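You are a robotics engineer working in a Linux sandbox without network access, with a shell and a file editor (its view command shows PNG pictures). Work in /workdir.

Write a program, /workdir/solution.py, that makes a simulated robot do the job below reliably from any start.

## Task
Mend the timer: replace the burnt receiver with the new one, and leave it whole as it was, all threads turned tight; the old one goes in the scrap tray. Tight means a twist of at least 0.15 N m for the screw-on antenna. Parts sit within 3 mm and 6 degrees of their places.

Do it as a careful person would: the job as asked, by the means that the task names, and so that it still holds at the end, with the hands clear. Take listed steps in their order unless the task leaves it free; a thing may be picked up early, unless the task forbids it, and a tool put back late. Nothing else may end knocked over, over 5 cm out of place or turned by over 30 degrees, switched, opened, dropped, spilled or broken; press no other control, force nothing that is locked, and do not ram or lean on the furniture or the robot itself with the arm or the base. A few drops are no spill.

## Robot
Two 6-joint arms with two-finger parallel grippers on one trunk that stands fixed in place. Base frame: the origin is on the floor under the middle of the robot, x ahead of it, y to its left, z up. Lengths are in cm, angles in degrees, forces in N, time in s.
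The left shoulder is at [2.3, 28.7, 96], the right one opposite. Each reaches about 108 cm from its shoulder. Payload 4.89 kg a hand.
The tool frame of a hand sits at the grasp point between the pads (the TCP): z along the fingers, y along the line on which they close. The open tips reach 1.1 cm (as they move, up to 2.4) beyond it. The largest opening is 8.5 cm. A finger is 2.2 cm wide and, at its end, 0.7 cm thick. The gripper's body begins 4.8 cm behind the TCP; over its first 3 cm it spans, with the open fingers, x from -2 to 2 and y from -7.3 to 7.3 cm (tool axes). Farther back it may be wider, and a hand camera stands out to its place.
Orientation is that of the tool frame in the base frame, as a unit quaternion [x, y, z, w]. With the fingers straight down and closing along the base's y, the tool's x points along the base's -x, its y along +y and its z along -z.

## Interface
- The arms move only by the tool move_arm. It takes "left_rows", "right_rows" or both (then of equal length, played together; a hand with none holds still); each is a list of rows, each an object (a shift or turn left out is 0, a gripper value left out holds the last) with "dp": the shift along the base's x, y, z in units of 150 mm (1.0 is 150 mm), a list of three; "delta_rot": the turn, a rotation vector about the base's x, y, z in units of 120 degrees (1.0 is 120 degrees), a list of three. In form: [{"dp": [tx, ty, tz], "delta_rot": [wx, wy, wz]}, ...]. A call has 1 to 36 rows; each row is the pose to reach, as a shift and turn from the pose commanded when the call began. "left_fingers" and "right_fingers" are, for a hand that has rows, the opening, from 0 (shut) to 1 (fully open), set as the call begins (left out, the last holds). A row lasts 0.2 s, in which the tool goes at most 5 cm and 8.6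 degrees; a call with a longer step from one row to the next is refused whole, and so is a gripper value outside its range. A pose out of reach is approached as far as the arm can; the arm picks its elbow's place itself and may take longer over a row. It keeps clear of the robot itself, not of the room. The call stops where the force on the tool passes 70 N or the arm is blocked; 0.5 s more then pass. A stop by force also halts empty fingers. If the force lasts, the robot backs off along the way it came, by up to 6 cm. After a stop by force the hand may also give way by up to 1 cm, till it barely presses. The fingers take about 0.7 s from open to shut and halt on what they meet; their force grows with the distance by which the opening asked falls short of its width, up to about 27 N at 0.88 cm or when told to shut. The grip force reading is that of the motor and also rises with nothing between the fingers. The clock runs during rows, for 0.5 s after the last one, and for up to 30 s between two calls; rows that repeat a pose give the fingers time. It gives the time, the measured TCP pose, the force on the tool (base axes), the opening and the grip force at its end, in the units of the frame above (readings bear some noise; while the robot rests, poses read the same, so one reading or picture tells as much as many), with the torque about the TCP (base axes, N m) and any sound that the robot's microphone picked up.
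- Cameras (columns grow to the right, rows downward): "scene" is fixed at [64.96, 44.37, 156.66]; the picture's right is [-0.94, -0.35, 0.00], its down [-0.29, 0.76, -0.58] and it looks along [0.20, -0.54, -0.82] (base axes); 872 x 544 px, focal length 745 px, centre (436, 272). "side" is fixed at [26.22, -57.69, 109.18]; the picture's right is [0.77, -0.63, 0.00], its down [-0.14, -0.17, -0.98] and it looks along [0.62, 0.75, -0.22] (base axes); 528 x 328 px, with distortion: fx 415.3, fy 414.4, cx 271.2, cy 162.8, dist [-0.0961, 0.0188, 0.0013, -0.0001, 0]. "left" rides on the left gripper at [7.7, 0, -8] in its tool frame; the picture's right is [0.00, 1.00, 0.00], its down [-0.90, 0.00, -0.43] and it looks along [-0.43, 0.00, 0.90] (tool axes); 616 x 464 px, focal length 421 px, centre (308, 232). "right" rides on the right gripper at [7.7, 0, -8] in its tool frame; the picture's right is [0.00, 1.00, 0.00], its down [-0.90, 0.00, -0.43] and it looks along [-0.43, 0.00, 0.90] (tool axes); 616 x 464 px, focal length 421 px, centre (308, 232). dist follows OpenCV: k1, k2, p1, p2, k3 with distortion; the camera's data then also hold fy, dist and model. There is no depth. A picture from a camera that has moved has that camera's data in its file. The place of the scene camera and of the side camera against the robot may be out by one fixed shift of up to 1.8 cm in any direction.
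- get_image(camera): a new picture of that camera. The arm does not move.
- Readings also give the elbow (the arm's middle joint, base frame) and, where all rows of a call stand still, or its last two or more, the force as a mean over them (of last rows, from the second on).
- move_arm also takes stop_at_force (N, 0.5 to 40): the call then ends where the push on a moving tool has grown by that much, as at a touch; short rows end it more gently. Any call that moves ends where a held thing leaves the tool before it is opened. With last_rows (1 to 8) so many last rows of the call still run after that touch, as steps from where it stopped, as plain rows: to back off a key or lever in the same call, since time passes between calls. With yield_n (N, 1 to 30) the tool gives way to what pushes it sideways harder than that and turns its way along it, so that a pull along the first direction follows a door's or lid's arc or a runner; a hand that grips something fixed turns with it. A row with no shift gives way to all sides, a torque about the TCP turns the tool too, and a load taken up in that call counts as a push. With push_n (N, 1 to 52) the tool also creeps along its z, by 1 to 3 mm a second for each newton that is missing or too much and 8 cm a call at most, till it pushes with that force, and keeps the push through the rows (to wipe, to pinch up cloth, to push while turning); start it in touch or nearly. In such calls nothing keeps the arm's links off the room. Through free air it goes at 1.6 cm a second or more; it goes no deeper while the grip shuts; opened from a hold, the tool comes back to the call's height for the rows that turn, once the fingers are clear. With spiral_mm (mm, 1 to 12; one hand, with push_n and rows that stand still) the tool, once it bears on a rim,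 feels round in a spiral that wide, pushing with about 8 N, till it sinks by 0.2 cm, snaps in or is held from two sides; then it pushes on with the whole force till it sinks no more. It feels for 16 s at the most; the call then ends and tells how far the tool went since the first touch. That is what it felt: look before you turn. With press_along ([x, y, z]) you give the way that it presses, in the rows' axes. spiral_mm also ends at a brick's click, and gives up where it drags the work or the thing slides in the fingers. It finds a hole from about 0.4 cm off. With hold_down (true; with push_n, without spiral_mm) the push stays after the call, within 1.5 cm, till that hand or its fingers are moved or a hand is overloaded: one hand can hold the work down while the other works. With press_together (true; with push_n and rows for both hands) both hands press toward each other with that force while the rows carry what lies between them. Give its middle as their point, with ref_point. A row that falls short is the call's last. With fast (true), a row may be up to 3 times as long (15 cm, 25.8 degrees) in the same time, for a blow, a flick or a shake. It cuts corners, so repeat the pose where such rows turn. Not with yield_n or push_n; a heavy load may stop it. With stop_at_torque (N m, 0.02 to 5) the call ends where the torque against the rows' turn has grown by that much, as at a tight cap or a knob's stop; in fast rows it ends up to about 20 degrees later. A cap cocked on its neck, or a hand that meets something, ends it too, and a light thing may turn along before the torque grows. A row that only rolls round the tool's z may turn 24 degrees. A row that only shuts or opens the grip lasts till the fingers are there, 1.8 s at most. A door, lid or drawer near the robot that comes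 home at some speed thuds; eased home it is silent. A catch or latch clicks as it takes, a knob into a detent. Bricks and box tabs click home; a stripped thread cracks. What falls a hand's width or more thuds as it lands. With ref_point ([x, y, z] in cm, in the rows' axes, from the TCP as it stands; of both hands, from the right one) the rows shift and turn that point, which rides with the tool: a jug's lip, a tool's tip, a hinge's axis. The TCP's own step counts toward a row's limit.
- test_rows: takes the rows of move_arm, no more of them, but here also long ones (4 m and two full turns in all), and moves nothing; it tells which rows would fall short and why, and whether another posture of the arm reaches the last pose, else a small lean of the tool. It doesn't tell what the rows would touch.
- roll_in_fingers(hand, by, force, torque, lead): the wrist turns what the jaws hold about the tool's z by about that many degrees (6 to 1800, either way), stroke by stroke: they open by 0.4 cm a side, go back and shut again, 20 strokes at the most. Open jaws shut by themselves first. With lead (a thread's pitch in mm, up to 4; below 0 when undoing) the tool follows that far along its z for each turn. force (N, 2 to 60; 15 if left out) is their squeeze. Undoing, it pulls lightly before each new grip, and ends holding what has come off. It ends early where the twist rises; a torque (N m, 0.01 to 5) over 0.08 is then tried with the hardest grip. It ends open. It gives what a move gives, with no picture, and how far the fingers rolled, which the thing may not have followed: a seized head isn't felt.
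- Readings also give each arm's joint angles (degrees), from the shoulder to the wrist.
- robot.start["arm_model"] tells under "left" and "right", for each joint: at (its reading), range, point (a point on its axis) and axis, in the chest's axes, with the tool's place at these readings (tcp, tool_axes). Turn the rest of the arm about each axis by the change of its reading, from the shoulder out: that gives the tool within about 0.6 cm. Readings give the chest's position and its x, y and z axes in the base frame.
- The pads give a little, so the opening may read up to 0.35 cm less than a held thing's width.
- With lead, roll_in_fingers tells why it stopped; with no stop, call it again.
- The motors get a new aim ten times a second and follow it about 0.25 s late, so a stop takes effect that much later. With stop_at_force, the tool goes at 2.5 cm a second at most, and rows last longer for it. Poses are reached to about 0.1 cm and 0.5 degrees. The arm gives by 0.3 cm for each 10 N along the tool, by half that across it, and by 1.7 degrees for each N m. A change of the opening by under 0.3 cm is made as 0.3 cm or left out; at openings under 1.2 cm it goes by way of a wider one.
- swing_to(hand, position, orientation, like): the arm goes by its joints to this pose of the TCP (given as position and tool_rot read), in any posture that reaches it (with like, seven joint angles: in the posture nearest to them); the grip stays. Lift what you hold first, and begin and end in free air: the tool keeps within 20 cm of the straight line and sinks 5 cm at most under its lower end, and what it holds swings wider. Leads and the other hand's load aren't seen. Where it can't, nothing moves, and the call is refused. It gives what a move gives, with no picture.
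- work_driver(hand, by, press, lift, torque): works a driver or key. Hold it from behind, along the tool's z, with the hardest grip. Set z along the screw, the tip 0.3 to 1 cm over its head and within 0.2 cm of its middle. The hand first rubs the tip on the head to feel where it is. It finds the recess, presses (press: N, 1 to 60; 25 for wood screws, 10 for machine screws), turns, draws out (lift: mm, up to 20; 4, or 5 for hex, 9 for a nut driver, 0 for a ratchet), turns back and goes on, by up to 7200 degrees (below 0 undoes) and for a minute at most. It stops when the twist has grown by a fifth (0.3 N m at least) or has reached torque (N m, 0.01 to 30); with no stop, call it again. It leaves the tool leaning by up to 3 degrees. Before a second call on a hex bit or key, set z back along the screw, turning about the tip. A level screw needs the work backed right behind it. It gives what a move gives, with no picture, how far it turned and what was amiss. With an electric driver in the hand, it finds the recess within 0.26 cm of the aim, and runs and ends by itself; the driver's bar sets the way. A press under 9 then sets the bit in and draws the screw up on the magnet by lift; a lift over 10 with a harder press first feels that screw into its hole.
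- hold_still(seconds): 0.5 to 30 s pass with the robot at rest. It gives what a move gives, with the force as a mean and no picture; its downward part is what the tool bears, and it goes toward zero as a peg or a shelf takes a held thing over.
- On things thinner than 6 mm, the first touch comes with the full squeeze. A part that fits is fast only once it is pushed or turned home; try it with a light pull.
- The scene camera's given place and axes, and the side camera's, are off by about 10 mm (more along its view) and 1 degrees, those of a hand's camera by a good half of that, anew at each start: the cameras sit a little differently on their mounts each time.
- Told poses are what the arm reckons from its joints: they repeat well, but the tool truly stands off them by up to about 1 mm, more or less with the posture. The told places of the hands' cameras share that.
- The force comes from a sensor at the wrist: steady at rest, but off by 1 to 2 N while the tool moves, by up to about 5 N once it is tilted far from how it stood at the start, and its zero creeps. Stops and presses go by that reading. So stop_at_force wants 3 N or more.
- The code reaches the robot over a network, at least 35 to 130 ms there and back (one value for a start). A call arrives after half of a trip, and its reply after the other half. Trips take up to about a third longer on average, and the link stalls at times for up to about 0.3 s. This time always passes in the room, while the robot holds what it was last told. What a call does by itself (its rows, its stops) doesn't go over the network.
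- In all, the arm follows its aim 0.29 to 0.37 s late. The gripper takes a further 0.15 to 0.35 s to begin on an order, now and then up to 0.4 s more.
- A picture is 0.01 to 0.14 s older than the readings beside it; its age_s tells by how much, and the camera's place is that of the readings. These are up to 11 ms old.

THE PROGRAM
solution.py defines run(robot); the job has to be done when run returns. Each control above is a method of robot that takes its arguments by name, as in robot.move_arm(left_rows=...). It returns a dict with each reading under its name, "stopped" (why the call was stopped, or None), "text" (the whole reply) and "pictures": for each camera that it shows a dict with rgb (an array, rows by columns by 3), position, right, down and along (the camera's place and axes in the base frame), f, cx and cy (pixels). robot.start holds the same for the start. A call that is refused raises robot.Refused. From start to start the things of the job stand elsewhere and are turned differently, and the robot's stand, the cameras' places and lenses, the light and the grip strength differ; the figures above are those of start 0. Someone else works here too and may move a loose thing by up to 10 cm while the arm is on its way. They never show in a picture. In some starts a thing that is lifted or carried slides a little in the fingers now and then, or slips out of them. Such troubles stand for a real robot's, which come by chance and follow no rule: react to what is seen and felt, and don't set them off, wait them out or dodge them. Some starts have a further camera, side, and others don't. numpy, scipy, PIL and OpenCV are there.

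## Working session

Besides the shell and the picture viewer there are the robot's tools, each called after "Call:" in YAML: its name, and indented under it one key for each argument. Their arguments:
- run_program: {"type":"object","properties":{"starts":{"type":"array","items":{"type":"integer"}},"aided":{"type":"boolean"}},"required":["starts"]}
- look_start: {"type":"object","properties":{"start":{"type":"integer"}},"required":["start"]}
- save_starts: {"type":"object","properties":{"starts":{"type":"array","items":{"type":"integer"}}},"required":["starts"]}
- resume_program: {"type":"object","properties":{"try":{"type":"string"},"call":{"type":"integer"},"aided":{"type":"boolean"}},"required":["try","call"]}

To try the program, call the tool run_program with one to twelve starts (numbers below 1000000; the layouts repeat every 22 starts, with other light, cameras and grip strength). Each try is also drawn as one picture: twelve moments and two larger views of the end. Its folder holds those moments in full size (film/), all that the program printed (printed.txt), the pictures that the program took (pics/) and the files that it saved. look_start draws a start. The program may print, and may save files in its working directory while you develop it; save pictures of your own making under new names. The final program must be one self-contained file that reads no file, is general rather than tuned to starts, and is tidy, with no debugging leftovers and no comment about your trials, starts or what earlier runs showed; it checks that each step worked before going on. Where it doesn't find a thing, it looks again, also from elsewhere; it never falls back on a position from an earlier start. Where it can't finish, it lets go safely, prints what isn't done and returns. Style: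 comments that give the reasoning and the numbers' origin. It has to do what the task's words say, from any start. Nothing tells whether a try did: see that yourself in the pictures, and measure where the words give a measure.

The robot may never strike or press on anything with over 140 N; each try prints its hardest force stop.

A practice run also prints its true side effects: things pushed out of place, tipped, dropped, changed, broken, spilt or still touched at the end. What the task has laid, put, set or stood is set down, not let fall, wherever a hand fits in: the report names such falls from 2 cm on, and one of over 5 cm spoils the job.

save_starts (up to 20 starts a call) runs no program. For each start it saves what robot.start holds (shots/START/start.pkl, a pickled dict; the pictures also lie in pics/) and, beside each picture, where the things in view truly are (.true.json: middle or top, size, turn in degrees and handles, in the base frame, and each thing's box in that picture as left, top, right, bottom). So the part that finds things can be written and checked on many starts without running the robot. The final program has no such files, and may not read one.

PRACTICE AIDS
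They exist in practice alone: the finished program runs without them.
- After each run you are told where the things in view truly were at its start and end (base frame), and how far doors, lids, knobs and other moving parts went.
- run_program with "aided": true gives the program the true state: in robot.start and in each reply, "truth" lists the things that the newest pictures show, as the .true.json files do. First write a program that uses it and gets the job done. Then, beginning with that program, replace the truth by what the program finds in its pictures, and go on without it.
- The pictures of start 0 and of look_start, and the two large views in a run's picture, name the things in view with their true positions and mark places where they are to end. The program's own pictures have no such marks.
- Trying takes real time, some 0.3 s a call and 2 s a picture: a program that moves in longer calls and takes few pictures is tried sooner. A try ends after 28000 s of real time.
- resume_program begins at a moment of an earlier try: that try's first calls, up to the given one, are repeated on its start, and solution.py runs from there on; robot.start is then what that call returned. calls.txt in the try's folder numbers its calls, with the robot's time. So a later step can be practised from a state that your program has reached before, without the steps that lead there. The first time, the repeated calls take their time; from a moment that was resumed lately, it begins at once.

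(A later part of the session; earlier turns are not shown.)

```bash
cd /workdir/dev; sed -n 270,535p job.py
```

```text
            # The timer's x points to its back, away from the robot.
            if seat[:3, 0] @ seat[:3, 3] < 0:
                seat = seat @ frame([0, 0, 0], turn(UP, 180))
            self.timer, views = raised(seat, -SEAT_COVER), []
            self.antenna.pose, self.antenna.known = self.on_timer(None, SEAT_ANTENNA), True
            arms = [arm for arm in self.arms if arm.slack(frame(seat[:3, 3] + UP * 8, DOWN)) > -6]
            for arm in arms:
                side = 1 if arm.name == "left" else -1
                seen = self.survey(arm, [side] if len(arms) == 2 else [side, -side])
                if seen:
                    views += seen
                    self.able.append(arm)
                    self.timer = arm.timer
            if self.able:
                break
            self.timer, self.antenna.known = None, False
        else:
            raise Failed("the timer was not found")
        self.cover.pose, self.cover.known = self.on_timer(None, SEAT_COVER), True
        self.antenna.pose = self.on_timer(None, SEAT_ANTENNA)
        self.map = TableMap(self.timer, views)
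        for thing in (self.tray, self.holder):
            found = [thing.standing_at(view, spot, self.table) for view in views if view.camera[2, 3] > self.table + 30
                     for spot in thing.patches(view, self.table + 0.6, self.clouds(thing)) if self.on_table(spot)]
            if found:
                thing.pose = best_of(found)[0]
                thing.known = max(share for share, _ in found) > 0.6

    def on_table(self, point):
        """Whether a point lies over this table and before the leaflet."""
        x, y, _ = apply(np.linalg.inv(self.timer), point)
        return -26 < x and abs(y) < 33 and self.map.into_leaflet(point) < 1.5

    def track(self, arm, thing, view, leeway=0.0):
        """Measure a thing anew where it was last seen. A receiver is placed more exactly by what holds it."""
        if thing is self.burnt and near(thing.pose, self.socket(), 0.5):
            self.measure_board(arm, [view])
            thing.pose = self.socket(arm)
        elif thing is self.card and self.holder.known and near(thing.pose, raised(self.holder.pose, HOLDER_CARD), 0.5):
            thing.pose, thing.known = None, False
            self.track(arm, self.holder, view)
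            thing.pose, thing.known = raised(self.holder.pose, HOLDER_CARD), True
        else:
            shape, others = thing.shape, self.hiding(thing, arm)
            if len(outline(shape, thing.pose, view, others)[0]) < 15:
                return                                   # it is hidden from here
            starts = [thing.pose, slide(shape, view, thing.pose, 0.7, thing.blur, LEVEL[:2])[1]]
            # The two arms' heights differ by up to 0.2 cm, which only a large thing shows by its size.
            spread = [0.4, 0.4, 0.02 * shape.high[1], 0, 0, 4]
            pose, share = max((fit(shape, [view], start, spread, (thing.blur + 1, 3, 2, 2), others, LEVEL) for start in starts),
                              key=lambda pair: pair[1])
            if share < thing.least - leeway:
                thing.known = False
                raise Astray(f"the {thing.name} is not where it was")
            thing.pose = pose

    def need(self, thing):
        if thing is self.card and thing.pose is None:
            self.find_in_holder()
        if not thing.known:
            self.find(thing)

    def find_in_holder(self):
        holder = self.holder
        self.need(holder)
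        arm = self.nearest_arm(holder.middle)
        view = self.look(arm, holder.middle + UP * 2, 25, 0, 20)
        self.track(arm, holder, view)
        # The holder is square: the card in it tells which way its slot runs.
        poses = [holder.pose @ frame([0, 0, 0], turn(UP, yaw)) for yaw in (0, 90)]
        shares = [fit(CARD, [view], raised(pose, HOLDER_CARD), [0.15, 0.15, 0.1, 2, 2, 2], (4, 3, 2))[1] for pose in poses]
        holder.pose = poses[int(np.argmax(shares))]
        self.card.pose, self.card.known = raised(holder.pose, HOLDER_CARD), max(shares) > 0.5

    def leads(self, thing):
        """Points where wide views show a thing's colour, from where it was last seen outward."""
        last = self.timer[:3, 3] if thing.pose is None else np.r_[thing.middle[:2], self.table]
        away = lambda point: np.linalg.norm((point - last)[:2])
        tried = []
        for place in [last] + sorted((apply(self.timer, [x, y, 0]) for x in (-11, 2) for y in (-20, 0, 20)), key=away):
            view = self.look(self.nearest_arm(place), place, 0, -12, 33)
            spots = sorted(filter(self.on_table, thing.patches(view, self.table + 1.5, self.clouds(thing))), key=away)
            for spot in spots[:4] + [last + UP * 1.5]:
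                if all(np.linalg.norm(spot - other) > 2.5 for other in tried):
                    tried.append(spot)
                    yield spot

    def inspect(self, thing, spot):
        """(share, pose) from close views of a spot. Tray and holder stay upright; all else may have tumbled."""
        arm = self.nearest_arm(spot)
        look = lambda yaw, tilt: self.look(arm, spot + UP, yaw, tilt, 20 + thing.shape.high[1])
        if not thing.grips:
            view = look(30, -5)
            spot = min(thing.patches(view, self.table + 0.6, self.clouds(thing)) or [spot], key=lambda p: np.linalg.norm(p - spot))
            return thing.standing_at(view, spot, self.table)
        views = [look(50, 10), look(0, -20), look(-50, 10)]
        others = self.hiding(thing, arm) + [(SOCKETS, arm.timer)]
        share, pose = thing.lying_at(views, spot, arm.timer[2, 3], others, self.clouds(thing))
        if thing is self.cover:
            pose = which_way_up(views, pose, others)
        gap = apply(pose, thing.shape.at)[:, 2].min() - arm.timer[2, 3]
        return share, raised(pose, -gap) if abs(gap) < 0.3 else pose

    def find(self, thing):
        """Follow the leads till one is plainly the thing, or else take the likeliest."""
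        thing.known, found = False, [(0.0, None)]
        for lead in self.leads(thing):
            found.append(self.inspect(thing, lead))
            if found[-1][0] > 0.62:
                break
        if max(share for share, _ in found) < 0.52:
            raise Failed(f"the {thing.name} was not found")
        # Of the poses that look the same, the one turned least from before is meant; the antenna's y is kept level.
        poses = [best_of(found)[0] @ frame([0, 0, 0], turn(UP, spin)) for spin in range(0, 360, thing.period)]
        before = self.timer if thing.pose is None else thing.pose
        thing.pose = best_of((pose[2, 0] if thing is self.antenna else pose[:3, 0] @ before[:3, 0], pose) for pose in poses)[0]
        thing.known = True

    def measure_board(self, arm, views):
        """The sockets give the timer's place more exactly than the cover, which has 1 mm of play."""
        pose, share = fit(SOCKETS, views, arm.timer, [0.2, 0.2, 0.04, 0, 0, 0.5], (5, 3, 2, 2), self.hiding(None, arm))
        if share > 0.4:
            arm.timer = pose

    def measure_hold(self, arm):
        """See how the held thing sits. Between flat pads it can only move in their plane, and it slides mostly
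        downward; the camera sees that plane edge-on, so the other ways are given little freedom."""
        thing, view = arm.held, arm.picture()
        shape = COVER if thing is self.cover else thing.shape
        y = view.hand[:3, 1]
        level = unit(np.cross(y, UP))
        axes = np.c_[level, y, np.cross(level, y)]
        tries = []
        for drop in (0, 0.35, 0.7, -0.35):
            pose, share = fit(shape, [view], frame(axes[:, 2] * -drop) @ view.hand @ arm.hold,
                              [0.08, 0.04, 0.25, 0.4, 1.2, 0.4], (6, 4, 2, 2), axes=axes)
            tries.append((share - 0.1 * abs(drop), pose))
        if max(share for share, _ in tries) > 0.3:
            thing.pose = best_of(tries)[0]
            arm.hold = np.linalg.inv(view.hand) @ thing.pose
        return view

    # ------------------------------------------------------------ taking and putting
    def pick(self, arm, thing, grip):
        """Close in on a thing in three stages, measuring it anew at each, and grip it."""
        back = lambda by: thing.pose @ grip.pose @ frame([0, 0, -by])
        clear = 3.6 if grip.opening < 4 else thing.shape.high[2] + 1.5
        self.travel(arm, self.over(arm, back(clear)), grip.opening)
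        self.track(arm, thing, arm.picture())
        if arm.aim_p[2] > back(clear)[2, 3] + 1.5:
            arm.go(arm.leaned(back(clear)), step=2)
            self.track(arm, thing, arm.picture())
        try:
            arm.steer(back(0), step=0.8, stop_at_force=5)
            self.track(arm, thing, arm.picture(), 0.1)
            off = np.linalg.norm(back(0)[:3, 3] - arm.p)
            if off > 0.6:
                raise Astray(f"the fingers did not get round the {thing.name}")
            if off > 0.12:
                arm.steer(back(0), step=0.3, stop_at_force=5)
            if abs(arm.fingers(0) - grip.width + 0.15) > 0.4:
                arm.fingers(grip.opening)
                raise Astray(f"the fingers did not shut on the {thing.name}")
        except Astray:
            thing.known = False
            self.missed.append(back(0))
            self.withdraw(arm, clear)
            raise
        self.take(arm, thing, grip)

    def take(self, arm, thing, grip):
        """Note what the shut fingers hold; they have squared it up between them."""
        hold = np.linalg.inv(arm.pose) @ thing.pose
        skew = np.cross(hold[:3, :3] @ grip.pose[:3, 1], [0, 1, 0])
        middle = apply(hold, thing.shape.middle)
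        arm.hold = frame(middle * [1, 0, 1], Rotation.from_rotvec(skew).as_matrix()) @ frame(-middle) @ hold
        arm.held, arm.grip, arm.held_width = thing, grip, arm.width
        self.missed = []

    def withdraw(self, arm, by):
        arm.go(arm.leaned(arm.aim @ frame([0, 0, -by]), slack=0.3), step=1.5)

    def lift(self, arm, by, limit):
        """Straight up, but never pulling harder than `limit` N."""
        return arm.go(arm.leaned(raised(arm.aim, by), slack=0.05), step=0.5, rest=0, stop_at_force=limit)

    def fetch(self, thing, grips, goals):
        """Get a thing in hand with one of the grips, such that it can go to one of the goals; returns arm and goal.

        Where no grip suits both the way it lies and a goal, it is laid down another way first, and perhaps twice.
        """
        for _ in range(6):
            if not self.holding(thing):
                self.need(thing)
                if len(self.missed) > 1 and self.make_room(thing):
                    continue
            usable, places = grips, goals
            for _ in range(4):
                arm, grip, place = self.plan(thing, usable, places)
                if arm:
                    break
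                usable, places = thing.grips, self.rests(thing, usable, places)
            else:
                if self.holding(thing) or not self.make_room(thing):
                    break
                continue
            if not arm.held:
                self.pick(arm, thing, grip)
                if not self.lift(arm, thing.rise, thing.pull):
                    self.release(arm)
                    thing.known = False
                    raise Astray(f"the {thing.name} is stuck")
            if places is goals:
                return arm, place
            self.put(arm, places)
        raise Failed(f"no hand can bring the {thing.name} to its place")

    def make_room(self, thing):
        """For a fallen thing that the hand can't get at: move the parked cover away, or else the thing itself."""
        cover = self.cover
        x, y, _ = apply(np.linalg.inv(cover.pose), thing.middle)
        if thing in (self.card, self.burnt) and np.hypot(x, max(abs(y) - 5.5, 0)) < 7.5:
            self.cover_off(thing.middle + corners([-4, -4, 0], [4, 4, 0], 5))
            return True
        return thing is not cover and thing.middle[2] < self.table + 2.5 and self.sweep(thing)

    def ways_out(self, thing, obstacles):
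        """Straight slides, as shifts 1 cm apart, that bring a thing to more room on the table; the best first."""
        taken, lengths, ways = cKDTree(obstacles[:, :2]), np.arange(16.0), []
        for angle in range(0, 360, 15):
            way = np.outer(lengths, turn(UP, angle)[:, 0])
            points = thing.middle + way
            room = np.minimum(taken.query(points[:, :2])[0], -self.map.into_leaflet(points))
            # It may brush along what it lies against, but not run into anything, and it ends on bare table.
            free = np.cumprod(room > min(room[0], 2.4) - 0.3) * (self.map.room(points) > 2)
            gain = free * (np.minimum(room, 7) - room[0] - 0.08 * lengths)
            if gain.max() > 0:
                ways.append((gain.max(), way[:gain.argmax() + 1]))
        return best_of(ways, len(ways))

    def sweep(self, thing):
        """Push a small thing that the fingers can't get round out into the open. False if there is no way."""
        obstacles, body = self.obstacles(thing), apply(thing.pose, thing.shape.at)
        # Two fingertips 2 cm apart keep it on its way; in a narrow gap the side of the shut fingers has to do.
        pushers = [(2.0, yaw, tilt) for tilt in (0, -15, 15, -30, 30) for yaw in (0, 180)]
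        pushers += [(0.0, yaw, tilt) for tilt in (0, -12) for yaw in (90, -90)]
        for way, (opening, yaw, tilt), arm in product(self.ways_out(thing, obstacles), pushers, self.able):
            ahead, R = unit(way[-1]), tool(heading(way[-1]) + yaw, tilt)
            tips = corners((-1.1, -opening / 2 - 0.7, 1.4), (1.1, opening / 2 + 0.7, tip_depth(opening))) @ R.T
            # The tips start 0.3 cm behind it and 0.2 cm over the table.
            start = thing.middle - tips.mean(0)
            start += ahead * ((body @ ahead).min() - 0.3 - ((start + tips) @ ahead).max())
            start[2] = arm.timer[2, 3] + 0.2 - tips[:, 2].min()
            pusher = Grip(frame(start, R), opening, opening, 0)
            if all(self.hardship(arm, thing, frame(shift), pusher, obstacles) < 25 for shift in way):
                back = pusher.pose @ frame([0, 0, -5])
                self.travel(arm, self.over(arm, back))
                arm.fingers(opening)
                if arm.go(back, step=1.5) and arm.steer(pusher.pose, step=0.8, stop_at_force=4):
                    arm.shift(way[-1], step=0.5, stop_at_force=5)
                thing.pose, thing.known = frame(arm.p - start) @ thing.pose, False
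                self.missed = []
                self.withdraw(arm, 5)
                return True
        return False
```

```bash
cd /workdir/dev; cat parts.py
```

```text
# ---------------------------------------------------------------- the parts
# Sizes are the parts' own, in cm. Each frame sits in the middle of the part's underside, z up.
def cover_shape(marks):
    """x across, y along; its marks are seven vents at either end of the top, and the opening underneath."""
    shape = Shape().box((-2.8, -7.9, 0), (2.8, 7.9, 5.2), ORANGE, gap=0.6, trim=0.3, crease=False)
    square = np.array([(-1, -1, 0), (1, -1, 0), (1, 1, 0), (-1, 1, 0)])
    if marks:
        for y in np.outer([-1, 1], 3.4 + 0.6 * np.arange(7)).ravel():
            shape.patch(square * [1.6, 0.085, 0] + [0, y, 5.2], UP, -ORANGE, 0.8)
        shape.patch(square * [2.56, 7.66, 0], -UP, ANY, 0.6)
    return shape.done()


def card_shape(can, board):
    """x along the slot, y through the card: the metal can, the circuit board and its tongue."""
    return (Shape().box((-1.29, -0.39, 1.3), (1.29, 0.39, 3.8), can, gap=0.12, trim=0.06)
            .box((-1.49, -0.075, 0.8), (1.49, 0.075, 3.75), board, gap=0.12, trim=0.02, crease=False)
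            .box((-1.1, -0.075, 0), (1.1, 0.075, 0.8), ANY, gap=0.12, trim=0.02, crease=False, skip=[(2, 1)]).done())


def sockets_shape():
    """The four beige sockets, in the timer's frame (x to the back, y along it, z = 0 on the table)."""
    shape = Shape()
    for y in SLOTS:
        shape.box((-1.58, y - 0.47, 2.1), (1.58, y + 0.47, 2.9), unit([1, 1, 0]), gap=0.15, trim=0.05)
    shape.solids.append((np.array([-2.6, -7.7, 0]), np.array([2.6, 7.7, 2.0])))     # the board they stand on
    return shape.done()


def tray_shape():
    """It is rounded underneath, so its outline begins a little above the table. Only its walls hide anything."""
    shape = Shape().box((-3.98, -4.81, 0.34), (3.98, 4.81, 2.32), RED, gap=0.4, trim=0.8, crease=False)
    (low, high), shape.solids = shape.solids[0], []
    for inward in np.eye(3)[:2] * (high - low - 0.4):
        shape.solids += [(low, high - inward), (low + inward, high)]
    return shape.done()


SLOTS = (-5.8, -2.6, 2.6, 5.8)
SEAT_COVER, SEAT_CARD, SEAT_ANTENNA, STUD_TOP, HOLDER_CARD = 1.4, 2.2, 6.6, 7.4, 0.8   # heights over the table
TRAY_FLOOR = 0.4
COVER_BOX, COVER = cover_shape(False), cover_shape(True)
CARD, BURNT = card_shape(ANY, GREEN), card_shape(DARK, DARK)
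SOCKETS, TRAY = sockets_shape(), tray_shape()
HOLDER = Shape().box((-2.79, -2.79, 0.14), (2.79, 2.79, 0.51), DARK, gap=0.3, trim=0.3, crease=False).done()
# The antenna's black body on its narrower brass foot.
ANTENNA = (Shape().lathe([(1.39, 0.92), (1.39, 2.0), (1.31, 3.53), (1.02, 4.1)], DARK)
           .lathe([(1.1, 0.02), (1.1, 0.9)], BRASS).done())
LEVEL = np.eye(3)


def nearer(view, pose, by):
    return frame(unit(view.camera[:3, 3] - pose[:3, 3]) * by) @ pose


def spot_cover(view):
    """Places where a picture shows the upright cover, best first; its size tells how far away it is.

    The leaflet's drawings of it are half its size, so they come out far below any table.
    """
    found = []
    for pixel, area in blobs(hued(view, 8, 40) & view.open_sight())[:6]:
        distance = view.f * np.sqrt(110 / area)          # it shows about 110 cm2 from any side
        if distance > 190:
            break
        middle = apply(view.camera, np.r_[(pixel - view.centre) / view.f, 1] * distance)
        tries = [slide(COVER_BOX, view, nearer(view, frame(middle - UP * 2.6, turn(UP, yaw)), by * distance), 3, 5)
                 for yaw in range(0, 180, 10) for by in (-0.16, -0.08, 0, 0.08, 0.16, 0.28)]
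        for pose in best_of(tries, 3):
            pose, share = fit(COVER_BOX, [view], pose, [4, 4, 4, 0, 0, 6], (8, 6, 4, 3, 2))
            if share > 0.5 and pose[2, 3] > 45:
                found.append((share, pose))
    return best_of(found, 6)


def sight_cover(view, guess, reach=3.5):
    """The cover's pose from one picture. The vents repeat, so its outline has to fit first."""
    pose, = best_of(slide(COVER_BOX, view, nearer(view, guess, by), reach, 6) for by in np.linspace(-1, 1, 7) * reach)
    pose, _ = fit(COVER_BOX, [view], pose, [0.5, 0.5, 1, 2, 2, 4], (14, 10, 7, 5, 3))
    return fit(COVER, [view], pose, [0.5, 0.5, 1, 4, 4, 4], (3, 3, 2, 2, 2))


def which_way_up(views, pose, others):
    """The cover's outline is much the same whichever face is up; its marks tell."""
    tries = []
    for roll in (0, 90, 180, 270):
        rolled, _ = fit(COVER_BOX, views, pose @ COVER.about_middle(turn([0, 1, 0], roll)), [0.3, 0.3, 0.3, 3, 3, 3], others=others)
        rolled, share = fit(COVER, views, rolled, [0.1, 0.1, 0.1, 1, 1, 1], (3, 2, 2), others)
        # Each edge that should show counts for or against, so a face that is turned away earns nothing.
        tries.append(((share - 0.6) * sum(len(outline(COVER, rolled, view, others)[0]) for view in views), rolled))
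    return best_of(tries)[0]


def calibrate(arm, sightings, seat):
    """Find where the hand's camera truly sits, and where the seated cover is for this arm.

    Each sighting is a hand pose and the cover's pose in the camera's frame. The cover is level and
    stays put, so only the right mount makes all of them agree. Returns the seat and the misfit (cm).
    """
    def poses(x):
        return arm.told_mount @ step_of(x[:6]), seat @ step_of(np.r_[x[6:9], 0, 0, x[9]])

    def misfits(x):
        mount, cover = poses(x)
        rows = [x[:3] / 0.8, x[3:6] / 0.6]               # the told mount is good to 0.8 cm and 0.6 degrees
        for hand, seen in sightings:
            # From 22 cm the top is sighted to 0.04 cm and 0.25 degrees, from farther off much worse.
            off = np.linalg.inv(cover @ frame(UP * 5.2)) @ hand @ mount @ seen @ frame(UP * 5.2)
            weight = min(1, 26 / np.linalg.norm(apply(seen, UP * 5.2))) ** 4
            rows += [off[:3, 3] / 0.04 * weight, rotvec(off[:3, :3]) / 0.25 * weight]
        return np.concatenate(rows)

    solution = least_squares(misfits, np.zeros(10))
    arm.mount, cover = poses(solution.x)
    return cover, 0.04 * np.abs(solution.fun[6:].reshape(-1, 6)[:, :3]).max()


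class Thing:
    """A loose thing: how it looks, how it is handled, and where it was last seen.

    mask picks out its colour, of which a picture shows `area` cm2; blur is how finely it is seen (px), and
    it looks the same after a turn by `period` degrees. Where it is, at least the share `least` of its edges shows.
    It can be set down in its stances, and is lifted straight by `rise` cm with at most `pull` N.
    """

    def __init__(self, name, shape, mask, area, blur, period, stances=(), grips=(), rise=0.0, pull=0.0, least=0.55):
        self.name, self.shape, self.mask, self.area, self.blur, self.period = name, shape, mask, area, blur, period
        self.stances, self.grips, self.rise, self.pull = [shape.resting(R) for R in stances], grips, rise, pull
        self.least, self.pose, self.known = least, None, False

    middle = property(lambda self: apply(self.pose, self.shape.middle))

    def patches(self, view, height, clouds=()):
        """Where patches of its colour and size are, if they lie at this height; the clouds are other things."""
        spots = [(view.hit(pixel, height), count) for pixel, count in blobs(self.mask(view) & view.open_sight(clouds))[:25]]
        return [spot for spot, count in spots
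                if self.area[0] < count * (np.linalg.norm(spot - view.camera[:3, 3]) / view.f) ** 2 < self.area[1]]

    def standing_at(self, view, spot, floor):
        """(share, pose) if it stands upright on the floor near this spot."""
        tries = [slide(self.shape, view, frame([*spot[:2], floor], turn(UP, yaw)), 2.2, self.blur, LEVEL[:2])
                 for yaw in range(0, self.period, 10)]
        return max((fit(self.shape, [view], pose, [0.5, 0.5, 0, 0, 0, 8], (self.blur + 2, 4, 3, 2, 2))[::-1]
                    for pose in best_of(tries, 4)), key=lambda pair: pair[0])

    def lying_at(self, views, spot, floor, others, clouds):
        """(share, pose) however it lies near this spot, from several pictures."""
        shape, size = self.shape, self.shape.high[1]
        valid = [view.open_sight(clouds) for view in views]
        masks = [(self.mask(view) & ok).astype(np.float32) for view, ok in zip(views, valid)]
        # It is about where all the pictures show most of its colour.
        points = corners([spot[0] - 4, spot[1] - 4, floor + 0.4], [spot[0] + 4, spot[1] + 4, floor + 10], 21)
        points = points[~sunk(points, others)]
        votes = sum(np.log(0.003 + sample(cv2.GaussianBlur(mask, (0, 0), 10 + 4 * size), view.project(points)))
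                    for view, mask in zip(views, masks))
        point = points[np.argmax(votes - 0.02 * np.linalg.norm(points - spot, axis=1))]
        poses = [frame(point - shape.middle) @ shape.about_middle(turn(UP, yaw) @ turn([0, 1, 0], tilt) @ turn(UP, spin))
                 for tilt in range(0, 181, 15) for spin in range(0, self.period, 15)
                 for yaw in np.linspace(0, 360, 1 + int(23.9 * np.sin(np.radians(tilt))), endpoint=False)]
        # First every turn within 2.4 cm of there; then the best ones again, close by and turned a little each way.
        for reach, blur, nudge, count in ((2.4, self.blur + 2, 0, 100), (0.6, self.blur, 6, 25), (0.4, self.blur, 3, 10)):
            edges = [Edges(view, blur, ok) for view, ok in zip(views, valid)]
            moves = corners([-reach] * 3, [reach] * 3, 11 if nudge else 25)
            shifts = [view.project(point + moves) - view.project(point) for view in views]
            nudges = [np.eye(4)] + [shape.about_middle(turn(axis, nudge)) for axis in np.r_[LEVEL, -LEVEL] if nudge]

            def placed(pose):
                score = sum(e.scores(shape, pose, shift, others if nudge else ()) for e, shift in zip(edges, shifts))
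                score[moves[:, 2] + apply(pose, shape.at)[:, 2].min() < floor - 0.6] = 0
                return score.max(), frame(moves[score.argmax()]) @ pose

            poses = best_of((max((placed(pose @ by) for by in nudges), key=lambda pair: pair[0]) for pose in poses), count)
        tries = []
        for pose in poses:
            pose, share = fit(shape, views, pose, [0.5, 0.5, 0.5, 10, 10, 10], (self.blur + 3, 4, 3, 2, 2), others)
            # The two receivers have one shape, so the colour has to be there too.
            seen = max(mask[view.covered([apply(pose, shape.at)])].sum() * (np.linalg.norm(point - view.camera[:3, 3]) / view.f) ** 2
                       for view, mask in zip(views, masks))
            tries.append((share * (seen > self.area[0] and sunk(apply(pose, shape.at), others).mean() < 0.1), pose))
        return max(tries, key=lambda pair: pair[0])


class TableMap:
    """Which parts of the table top round the timer were seen to be bare, in cells of 0.25 cm."""

    def __init__(self, timer, views):
        self.timer, self.grid = timer, np.arange(-40, 40, 0.25)
        cells = np.stack(np.meshgrid(self.grid, self.grid, [0.0], indexing="ij"), -1)[:, :, 0]
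        # The strips before and behind the timer are mostly bare; from there the even surface is followed
        # until an edge ends it: a thing, the leaflet or the table's rim.
        seed = (np.abs(np.abs(cells[..., 0]) - 5) < 1) & (np.abs(cells[..., 1]) < 9)
        self.bare = np.zeros(seed.shape, bool)
        for view in views + views:
            uv = view.project(apply(timer, cells))
            shown = sample(np.pad(view.open_sight()[3:-3, 3:-3], 3).astype(np.uint8) * 255, uv) > 250
            colour = np.log(cv2.GaussianBlur(sample(view.smooth, uv), (0, 0), 0.8) + 10)
            grey = np.ptp(colour, axis=2) < 0.35
            even = np.hypot(*np.gradient(colour, axis=(0, 1))).max(2) < 0.025
            regions, _ = ndimage.label(shown & grey & even)
            overlap = np.bincount(regions[(seed & (cells[..., 0] < 0)) | self.bare], minlength=regions.max() + 1)
            overlap[0] = 0
            self.bare |= overlap[regions] > max(60, overlap.max() / 4)
        # Specks and scratches under about 1 cm across are no obstacles.
        holes, _ = ndimage.label(~self.bare)
        self.bare |= np.bincount(holes.ravel())[holes] < 40
        self.clear = ndimage.distance_transform_edt(self.bare) * 0.25
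        # The bare table ends at the leaflet's foot; things before it only ever make it seem nearer.
        along = np.flatnonzero(np.abs(self.grid) < 16)
        ends = np.where(self.bare[:, along], self.grid[:, None], -40).max(0)
        lines = [(slope, np.percentile(ends - slope * self.grid[along], 80)) for slope in np.linspace(-0.4, 0.4, 41)]
        self.leaflet = max(lines, key=lambda line: np.sum(np.abs(ends - line[0] * self.grid[along] - line[1]) < 0.5))

    def into_leaflet(self, points):
        """How far points lie behind the leaflet's face, which leans back by nearly 30 degrees."""
        x, y, z = np.moveaxis(apply(np.linalg.inv(self.timer), points), -1, 0)
        return x - self.leaflet[0] * y - self.leaflet[1] - 0.5 * z

    def room(self, points):
        """How far each point is from anything but bare table."""
        index = np.round((apply(np.linalg.inv(self.timer), points)[..., :2] - self.grid[0]) / 0.25).astype(int)
        index = np.clip(index, 0, len(self.grid) - 1)
        return self.clear[index[..., 0], index[..., 1]]


# ---------------------------------------------------------------- grips
# pose: the tool in the thing's frame; width: what the shut fingers should read; cost: how much it is disliked.
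Grip = namedtuple("Grip", "pose opening width cost")


def grip_at(point, R, back, opening, width, cost):
    """A grip whose TCP lies `back` cm short of the point."""
    return Grip(frame(np.array(point) - R[:, 2] * back, R), opening, width, cost)


def grips_round(point, across, start, angles, past, opening, width, cost):
    """Grips that close along `across` and come in along `start` turned about it, till the tips are `past` cm
    beyond the point; each with the camera on either side."""
    ways = [(unit(across) * side, turn(across, angle) @ unit(start)) for angle in angles for side in (1, -1)]
    return [grip_at(point, np.c_[np.cross(y, z), y, z], tip_depth(width) - past, opening, width, cost) for y, z in ways]


def shallow(grip):
    """The same for a card that lies flat: the pads end 0.15 cm short of its lower face."""
    x, _, z = grip.pose[1, :3]
    return grip._replace(pose=frame([0, -np.sign(z) * (1.1 * abs(x) - 0.25), 0]) @ grip.pose)


# The first grips of each part are the everyday ones. The dearer ones are for a part that has fallen.
X, Y = LEVEL[:2]
ALL_ROUND = np.arange(0, 360, 22.5)
# Across the cover's middle; leaning the other way would bring the camera too near its top. Held aslant by a corner,
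# it can be stood on its end, and from there laid down the right way up.
COVER_GRIPS = [grip_at([0, 0, 4.1], tool(yaw, tilt), 0, 8.0, 5.6, -tilt / 2)
               for yaw in (90, -90) for tilt in (0, -10, -20, -30)]
COVER_CORNERS = [grip for across, side, width in ((X, UP * 1.1, 5.6), (UP, X * 1.3, 5.2))
                 for end in (Y, -Y) for face in (side, -side)
                 for grip in grips_round(COVER.middle + end * 6.4 + face, across, -end - unit(face), (-12, 0, 12), 0.5,
                                         width + 1.6, width, 25)]
# By the card's faces, with the tips just past the can's middle. Opened wider than 1.45 cm, or leaning less than
# 22 degrees, a finger's shoulder would meet the stud beside the inner slots. Else by its edges or its ends.
CARD_GRIPS = ([grip_at([0, 0, 2.6], tool(yaw, tilt), 1.95, 1.45, 0.8, (tilt - 22) / 2)
               for yaw in (0, 180) for tilt in (22, 28, 35, 45)]
              + grips_round([0, 0, 2.6], Y, -UP, ALL_ROUND, 0.45, 1.45, 0.8, 18)
              + grips_round([0, 0, 2.3], X, -UP, ALL_ROUND, 0.7, 4.0, 2.95, 22)
              + [shallow(grip) for face in (Y, -Y) for grip in
                 grips_round([0, 0, 2.9], X, face, range(-60, 61, 15), 0, 4.0, 2.95, 26)
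                 + grips_round([0, 0, 1.7], X, face, range(-60, 61, 15), 0, 4.0, 2.95, 26)
                 + grips_round([0, 0, 1.9], UP, face, range(-45, 46, 15), 0, 4.8, 3.8, 35)])
# Down the antenna's axis, the tips 0.35 cm over its foot. Else with the tips past its axis, or by its ends.
ANTENNA_GRIPS = [grip_at([0, 0, 2.7], tool(yaw), 0, 4.6, 2.75, 0) for yaw in range(0, 360, 45)]
ANTENNA_GRIP = ANTENNA_GRIPS[0]
ANTENNA_ASLANT = ([grip_at([0, 0, 2.1], tool(yaw, tilt), 1.9, 4.0, 2.75, 22) for yaw in range(0, 360, 30)
                   for tilt in (35, 45, 55, 90, 135, 180, -35, -45, -55, -90, -135)]
                  + grips_round([0, 0, 2.05], UP, X, ALL_ROUND, 0.5, 5.2, 4.1, 35))


def things():
    over_x, over_y = turn(X, 90), turn(Y, 90)
    card = dict(blur=3, period=180, stances=(over_x, over_x.T, over_y, over_y.T), grips=CARD_GRIPS, least=0.4,
                rise=1.6, pull=30)                       # a seated receiver pops out at about 8 N
    return (Thing("antenna", ANTENNA, blackish, (2.5, 30), 4, 1, (LEVEL, over_y.T), ANTENNA_GRIPS + ANTENNA_ASLANT, 1.2, 8),
            Thing("cover", COVER_BOX, lambda view: hued(view, 8, 40), (25, 260), 7, 180, (LEVEL, over_x, over_x.T),
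                  COVER_GRIPS + COVER_CORNERS, STUD_TOP - SEAT_COVER + 0.8, 15),
            Thing("burnt receiver", BURNT, lambda view: blackish(view) | hued(view, 38, 70), (1, 30), **card),
            Thing("new receiver", CARD, lambda view: hued(view, 90, 175, 0.3), (0.08, 6), **card),
            Thing("holder", HOLDER, blackish, (10, 60), 4, 90),
            Thing("scrap tray", TRAY, lambda view: hued(view, -30, 8), (25, 180), 6, 180))
```

```bash
cd /workdir/dev; cat vis.py
```

```text
# ---------------------------------------------------------------- shapes
# Colour steps (inside minus outside) that mark an edge; ANY takes a step of any colour.
ORANGE, RED, GREEN, BRASS = unit([1, 0, -1]), unit([1, -1, 0]), unit([-1, 2, -1]), unit([1, 1, -2])
DARK, ANY = unit([-1, -1, -1]), np.zeros(3)


class Shape:
    """A thing as points along its edges, in its own frame, and the boxes that may hide them."""

    def __init__(self):
        self.rows, self.solids = [], []

    def edge(self, a, b, n1, n2, inward, tint, crease, gap):
        a, b = np.array(a, float), np.array(b, float)
        n = max(1, int(round(np.linalg.norm(b - a) / gap)))
        for s in (np.arange(n) + 0.5) / n:
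            self.rows.append(np.r_[a + (b - a) * s, unit(b - a), n1, n2, inward, tint, crease])

    def box(self, low, high, tint, gap=0.4, crease=True, trim=0.1, skip=()):
        """The twelve edges of a box, less their rounded ends; skip lists faces as (axis, sign)."""
        ends, eye = {-1: np.array(low, float), 1: np.array(high, float)}, np.eye(3)
        self.solids.append((ends[-1], ends[1]))
        for k in range(3):
            i, j = (k + 1) % 3, (k + 2) % 3
            for si in (-1, 1):
                for sj in (-1, 1):
                    if (i, si) in skip or (j, sj) in skip or high[k] - low[k] < 3 * trim:
                        continue
                    at = eye[i] * ends[si][i] + eye[j] * ends[sj][j]
                    self.edge(at + eye[k] * (low[k] + trim), at + eye[k] * (high[k] - trim), eye[i] * si,
                              eye[j] * sj, -eye[i] * si - eye[j] * sj, tint, crease, gap)
        return self

    def patch(self, points, normal, tint, gap):
        """A flat mark on a face."""
        points = np.array(points, float)
        for a, b in zip(points, np.roll(points, -1, 0)):
            inward = np.cross(normal, b - a)
            inward *= np.sign(inward @ (points.mean(0) - a))
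            self.edge(a, b, normal, -np.array(normal), unit(inward), tint, -1, gap)
        return self

    def lathe(self, profile, tint, sides=36):
        """A round body from (radius, height) pairs, bottom to top; only its outline counts."""
        out = lambda k: np.array([np.cos(2 * np.pi * k / sides), np.sin(2 * np.pi * k / sides), 0.0])
        slopes = [(0, -1)] + [unit([z1 - z0, r0 - r1]) for (r0, z0), (r1, z1) in zip(profile, profile[1:])] + [(0, 1)]
        face = lambda i, k: out(k + 0.5) * slopes[i][0] + UP * slopes[i][1]
        for k in range(sides):
            for i, (r, z) in enumerate(profile):
                self.edge(out(k) * r + UP * z, out(k + 1) * r + UP * z, face(i, k), face(i + 1, k),
                          -face(i, k) - face(i + 1, k), tint, False, 9)
                if i:
                    self.edge(out(k) * profile[i - 1][0] + UP * profile[i - 1][1], out(k) * r + UP * z,
                              face(i, k - 1), face(i, k), -out(k), tint, False, 0.25)
        # Boxes inscribed in its lowest part stand in for it where it hides something.
        (r, low), (_, high) = profile[:2]
        self.solids += [(-out(k) * r + UP * low, out(k) * r + UP * high) for k in np.array([1, 2, 3, 4, 5]) * sides / 24]
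        return self

    def done(self):
        rows = np.array(self.rows)
        self.at, self.along, self.n1, self.n2, self.inward, self.tint = (rows[:, k:k + 3] for k in range(0, 18, 3))
        self.crease = rows[:, 18]
        self.low, self.high = self.at.min(0), self.at.max(0)
        self.middle = (self.low + self.high) / 2
        return self

    def about_middle(self, R):
        return frame(self.middle, R) @ frame(-self.middle)

    def resting(self, R):
        """The pose in which it lies on the plane z = 0 when turned by R, its middle over the origin."""
        return frame(-np.r_[(R @ self.middle)[:2], (self.at @ R[2]).min()], R)


def behind(eye, points, boxes, margin=0.04):
    """Which points are hidden from the eye by one of the boxes."""
    ray = points - eye
    ray = np.where(np.abs(ray) < 1e-9, 1e-9, ray)
    hidden = np.zeros(len(points), bool)
    for low, high in boxes:
        a, b = (low + margin - eye) / ray, (high - margin - eye) / ray
        near, far = np.minimum(a, b).max(1), np.maximum(a, b).min(1)
        hidden |= (near < far) & (near < 1) & (far > 0)
    return hidden


def sunk(points, others):
    """Which points lie more than 0.25 cm deep in one of the other (shape, pose)."""
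    inside = np.zeros(len(points), bool)
    for shape, pose in others:
        local = apply(np.linalg.inv(pose), points)
        for low, high in shape.solids:
            inside |= (np.abs(local - (low + high) / 2) < np.abs(high - low) / 2 - 0.25).all(1)
    return inside


# ---------------------------------------------------------------- pictures
def camera_frame(picture):
    axes = np.c_[picture["right"], picture["down"], picture["along"]]
    return frame(picture["position"], Rotation.from_matrix(axes).as_matrix())


class View:
    """A picture with the place of its camera; for a hand camera also the hand's pose and opening."""

    def __init__(self, picture, arm=None):
        rgb, self.f = picture["rgb"], picture["f"]
        self.centre = np.array([picture["cx"], picture["cy"]]) - 0.5
        if "dist" in picture:
            lens = lambda fy: np.array([[self.f, 0, self.centre[0]], [0, fy, self.centre[1]], [0, 0, 1]])
            rgb = cv2.undistort(rgb, lens(picture["fy"]), np.array(picture["dist"], float), None, lens(self.f))
        self.rgb = rgb.astype(np.float32)
        self.smooth = cv2.GaussianBlur(self.rgb, (0, 0), 0.7)
        self.size = rgb.shape[1::-1]
        self.arm, self.told = arm, camera_frame(picture)
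        if arm:
            self.hand, self.width = arm.pose, arm.width

    @property
    def camera(self):
        return self.hand @ self.arm.mount if self.arm else self.told

    def pixels(self, points):
        """Where points in the camera's frame lie in the picture."""
        return points[..., :2] / np.maximum(points[..., 2:], 0.5) * self.f + self.centre

    def project(self, points):
        return self.pixels(apply(np.linalg.inv(self.camera), points))

    def hit(self, pixel, height):
        """The points at this height that the pixels show."""
        pixel = np.asarray(pixel, float)
        camera = self.camera
        ray = np.concatenate([(pixel - self.centre) / self.f, np.ones_like(pixel[..., :1])], -1) @ camera[:3, :3].T
        return camera[:3, 3] + ray * (height - camera[2, 3]) / np.minimum(ray[..., 2:], -0.02)

    def covered(self, clouds):
        """The pixels inside the outlines of these clouds of points."""
        mask = np.zeros(self.size[::-1], np.uint8)
        for points in clouds:
            cv2.fillConvexPoly(mask, cv2.convexHull(self.project(points).astype(np.int32)), 1)
        return mask > 0

    def open_sight(self, clouds=()):
        """The pixels that neither the fingers nor the clouds cover."""
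        fingers = finger_boxes(self.width) if self.arm else ()
        return ~self.covered([apply(self.hand, corners(low - 0.25, high + 0.25)) for low, high in fingers] + list(clouds))

    def clear(self, points, pad=0.1):
        """Which points (base frame) are in the picture and not behind the fingers."""
        uv = self.project(points)
        ok = np.all((uv > 3) & (uv < np.array(self.size) - 4), 1)
        if self.arm:
            inverse = np.linalg.inv(self.hand)
            ok &= ~behind(apply(inverse, self.camera[:3, 3]), apply(inverse, points), finger_boxes(self.width), -pad)
        return ok


def tip_depth(opening):
    """How far the fingertips reach beyond the TCP: 2.4 cm when nearly shut, 1.1 cm when wide open."""
    return 2.4 - 1.3 * (max(opening - 1.2, 0) / 7.3) ** 2


def finger_boxes(opening):
    """Pad, finger and knuckle of both fingers, in the tool frame."""
    y, z = opening / 2, tip_depth(opening)
    right = [((-1.1, y, z - 3.75), (1.1, y + 0.7, z)), ((-0.75, y, z - 6), (0.75, y + 1.4, z - 0.9)),
             ((-1.9, y, z - 7), (1.9, y + 3.2, z - 4.2))]
    right = [(np.array(a), np.array(b)) for a, b in right]
    return right + [(np.array([a[0], -b[1], a[2]]), np.array([b[0], -a[1], b[2]])) for a, b in right]


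def outline(shape, pose, view, others=()):
    """The edge points that the view should show, with their pixels, outward normals and tints."""
    eye = apply(np.linalg.inv(pose), view.camera[:3, 3])
    to_eye = eye - shape.at
    to_eye /= np.linalg.norm(to_eye, axis=1, keepdims=True)
    f1, f2 = (to_eye * shape.n1).sum(1), (to_eye * shape.n2).sum(1)
    rim = np.where(shape.crease < 0, f1 > 0.2, (f1 > 0) != (f2 > 0))
    keep = np.flatnonzero(rim | ((shape.crease > 0) & (np.minimum(f1, f2) > 0.15)))
    points = apply(pose, shape.at[keep])
    ok = ~behind(eye, shape.at[keep], shape.solids) & view.clear(points)
    for other, other_pose in others:
        inverse = np.linalg.inv(other_pose)
        ok &= ~behind(apply(inverse, view.camera[:3, 3]), apply(inverse, points), other.solids, -0.1)
    keep, points = keep[ok], points[ok]
    uv = view.project(points)
    along = view.project(points + 0.02 * shape.along[keep] @ pose[:3, :3].T) - uv
    inward = view.project(points + 0.02 * shape.inward[keep] @ pose[:3, :3].T) - uv
    normal = along[:, ::-1] * [1, -1] / (np.linalg.norm(along, axis=1, keepdims=True) + 1e-9)
    normal *= np.where((normal * inward).sum(1) > 0, -1, 1)[:, None]
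    return keep, uv, normal, shape.tint[keep] * rim[keep, None]


def sample(image, uv):
    uv = np.asarray(uv, np.float32)
    flat = uv.reshape(-1, 2)
    rows = -(-len(flat) // 1000)                      # remap takes no side longer than 32767
    grid = np.resize(flat, (max(rows, 1), 1000, 2))
    out = cv2.remap(image, grid, None, cv2.INTER_LINEAR, borderMode=cv2.BORDER_REPLICATE)
    return out.reshape(-1, *image.shape[2:])[:len(flat)].reshape(uv.shape[:-1] + image.shape[2:])


def nearest_edges(view, uv, normal, tint, reach):
    """Along each normal: how far off the best colour step lies (px), and how strong it is."""
    offsets = np.arange(-reach - 1, reach + 1.01, 0.5)
    line = uv[:, None] + normal[:, None] * offsets[:, None]
    side = (normal[:, ::-1] * [1, -1])[:, None]
    colours = sum(sample(view.smooth, line + side * k) for k in (-1, 0, 1)) / 3
    step = colours[:, :-2] - colours[:, 2:]
    strength = np.where(tint.any(1)[:, None], (step * tint[:, None]).sum(2), np.linalg.norm(step, axis=2))
    offsets = offsets[1:-1]
    peak = (strength[:, 1:-1] >= strength[:, :-2]) & (strength[:, 1:-1] > strength[:, 2:])
    # The root keeps a strong edge nearby from outbidding a fair one in the right place.
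    score = np.sqrt(np.maximum(strength[:, 1:-1], 0)) * peak * np.exp(-0.7 * (offsets[1:-1] / reach) ** 2)
    k, n = score.argmax(1) + 1, np.arange(len(uv))
    a, b, c = strength[n, k - 1], strength[n, k], strength[n, k + 1]
    shift = np.clip(0.25 * (a - c) / np.minimum(a - 2 * b + c, -1e-6), -0.3, 0.3)
    return offsets[k] + shift, np.where(score.max(1) > 0, b, 0)


def fit(shape, views, pose, spread, reaches=(8, 5, 3, 2, 2), others=(), axes=None):
    """Pull a shape's edges onto the pictures' edges, which are sought within `reaches` px in turn.

    spread tells how far the given pose may be off (cm, degrees; along and about the thing's own axes
    or the given ones), 0 for what is fixed. Returns the pose and the share of its edges found.
    """
    free = np.flatnonzero(spread)
    spread = np.array(spread, float)[free]
    pivot = frame(apply(pose, shape.middle), pose[:3, :3] if axes is None else axes)
    inside = np.linalg.inv(pivot) @ pose
    moved = lambda x: pivot @ step_of(np.eye(6)[:, free] @ x) @ inside
    x, share = np.zeros(len(free)), 0.0

    def across(x, found):
        return np.concatenate([(v.project(apply(moved(x), shape.at[keep])) * normal).sum(1) for v, keep, normal in found])

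    for reach in reaches:
        found, goal, weight = [], [], []
        for view in views:
            keep, uv, normal, tint = outline(shape, moved(x), view, others)
            if len(keep):
                offset, strength = nearest_edges(view, uv, normal, tint, reach)
                found.append((view, keep, normal))
                goal.append((uv * normal).sum(1) + offset)
                weight.append(np.clip((strength - 2) / 8, 0, 1))   # steps under 2 grey levels are grain
        if sum(map(len, goal)) < 12:
            return moved(x), 0.0
        goal, weight = np.concatenate(goal), np.concatenate(weight)
        now = across(x, found)
        J = np.array([(across(x + d, found) - now) / 0.01 for d in np.eye(len(x)) * 0.01]).T
        dx = np.zeros(len(x))
        for scale in (reach, reach / 2, reach / 3, reach / 4, reach / 4):
            # Neighbouring edge points err together, so each counts as good to about 2 px only.
            w = weight / (1 + ((goal - now - J @ dx) / scale) ** 2) ** 2 / 4
            dx = np.linalg.solve(J.T * w @ J + np.diag(spread ** -2), J.T * w @ (goal - now) - x / spread ** 2)
        x = x + dx
        share = np.mean(np.minimum(weight * 2, 1) * (np.abs(goal - across(x, found)) < 1.2))
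    return moved(x), share


def slide(shape, view, pose, reach, blur, axes=None):
    """Shift a pose by up to `reach` cm, across the view or along two given axes, to where its edges
    show best when seen `blur` px coarsely. Returns a score of at most 1 and the pose."""
    keep, uv, normal, tint = outline(shape, pose, view)
    if len(keep) < 12:
        return -1.0, pose
    uv, normal, tint = (a[::1 + len(keep) // 120] for a in (uv, normal, tint))
    axes = view.camera[:3, :2].T if axes is None else axes
    middle = apply(pose, shape.middle)
    per_cm = view.project(middle + axes) - view.project(middle)
    n = int(np.ceil(reach * np.linalg.norm(per_cm, axis=1).max() / blur * 1.4))
    grid = np.linspace(-reach, reach, 2 * n + 1)
    moves = np.stack(np.meshgrid(grid, grid), -1).reshape(-1, 2)
    at, out = uv[:, None] + moves @ per_cm, normal[:, None] * blur
    step = sample(view.smooth, at - out) - sample(view.smooth, at + out)
    strength = np.where(tint.any(1)[:, None], (step * tint[:, None]).sum(2), np.linalg.norm(step, axis=2) - 5)
    score = cv2.GaussianBlur(np.clip(strength / 30, -0.3, 1).mean(0).reshape(len(grid), -1), (0, 0), 0.8)
    return score.max(), frame(moves[score.argmax()] @ axes) @ pose


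class Edges:
    """A picture's edges, sorted by direction and tint and smeared by `blur` px, to try many poses quickly."""

    def __init__(self, view, blur, valid):
        self.view, self.blur, self.maps = view, blur, {}
        # The colour steps over 2 px along both axes, and for ANY those of the colour that steps most.
        smooth = cv2.GaussianBlur(view.rgb, (0, 0), 0.9)
        self.steps = np.stack([cv2.Sobel(smooth, -1, *way, scale=-0.25) for way in ((1, 0), (0, 1))], 2) * valid[..., None, None]
        self.strongest = 1.5 * np.take_along_axis(self.steps, (self.steps ** 2).sum(2).argmax(2)[..., None, None], 3)[..., 0]

    def map(self, tint, sector):
        """At half size and with a margin: the edges whose outward normals lie in this sixteenth of the circle."""
        if (tint, sector) not in self.maps:
            step = np.tensordot(self.steps, np.float32(tint), 1) if any(tint) else self.strongest
            out, aside = cv2.split(cv2.transform(step, turn(UP, -22.5 * sector)[:2, :2]))
            strength = np.clip(((out if any(tint) else np.abs(out) - 2) - 1.5 * np.abs(aside)) / 12, 0, 1)
            wide = cv2.dilate(cv2.GaussianBlur(strength, (0, 0), 0.8), np.ones((self.blur, self.blur)))
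            self.maps[tint, sector] = np.pad(cv2.GaussianBlur(wide, (0, 0), self.blur / 2)[::2, ::2], 45)
        return self.maps[tint, sector]

    def scores(self, shape, pose, shifts, others):
        """How well the shape's edges show, at most 1, when they are moved in the picture by each of the shifts."""
        _, uv, normal, tint = (a[::1 + len(a) // 50] for a in outline(shape, pose, self.view, others))
        sectors = np.round(np.degrees(np.arctan2(normal[:, 1], normal[:, 0])) / 22.5).astype(int) % 16
        total = np.zeros((91, 91), np.float32)
        for (x, y), colour, sector in zip(np.round(uv / 2).astype(int).tolist(), tint.tolist(), sectors.tolist()):
            total += self.map(tuple(colour), sector)[y:y + 91, x:x + 91]
        return sample(total, shifts / 2 + 45) / max(len(uv), 12)


def best_of(scored, count=1):
    return [pose for _, pose in sorted(scored, key=lambda pair: -pair[0])[:count]]


def blobs(mask):
    """Middle pixel and pixel count of each patch in the mask, the largest first."""
    mask = cv2.morphologyEx(mask.astype(np.uint8), cv2.MORPH_CLOSE, np.ones((5, 5)))
    _, _, stats, middles = cv2.connectedComponentsWithStats(mask)
    return sorted(zip(middles[1:], stats[1:, cv2.CC_STAT_AREA]), key=lambda blob: -blob[1])


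def hued(view, low, high, saturation=0.4):
    hue, sat, value = cv2.split(cv2.cvtColor(view.smooth / 255, cv2.COLOR_RGB2HSV))
    return (wrap(hue) > low) & (wrap(hue) < high) & (sat > saturation) & (value > 0.1)


def blackish(view):
    """Less than half as bright as most of the picture, but neither coloured, like the board, nor a thin line."""
    value = view.smooth.max(2)
    dark = (value < 0.5 * np.percentile(value, 65)) & (np.ptp(view.smooth, axis=2) < 0.3 * value + 3)
    return ndimage.binary_opening(dark, np.ones((5, 5)))
```

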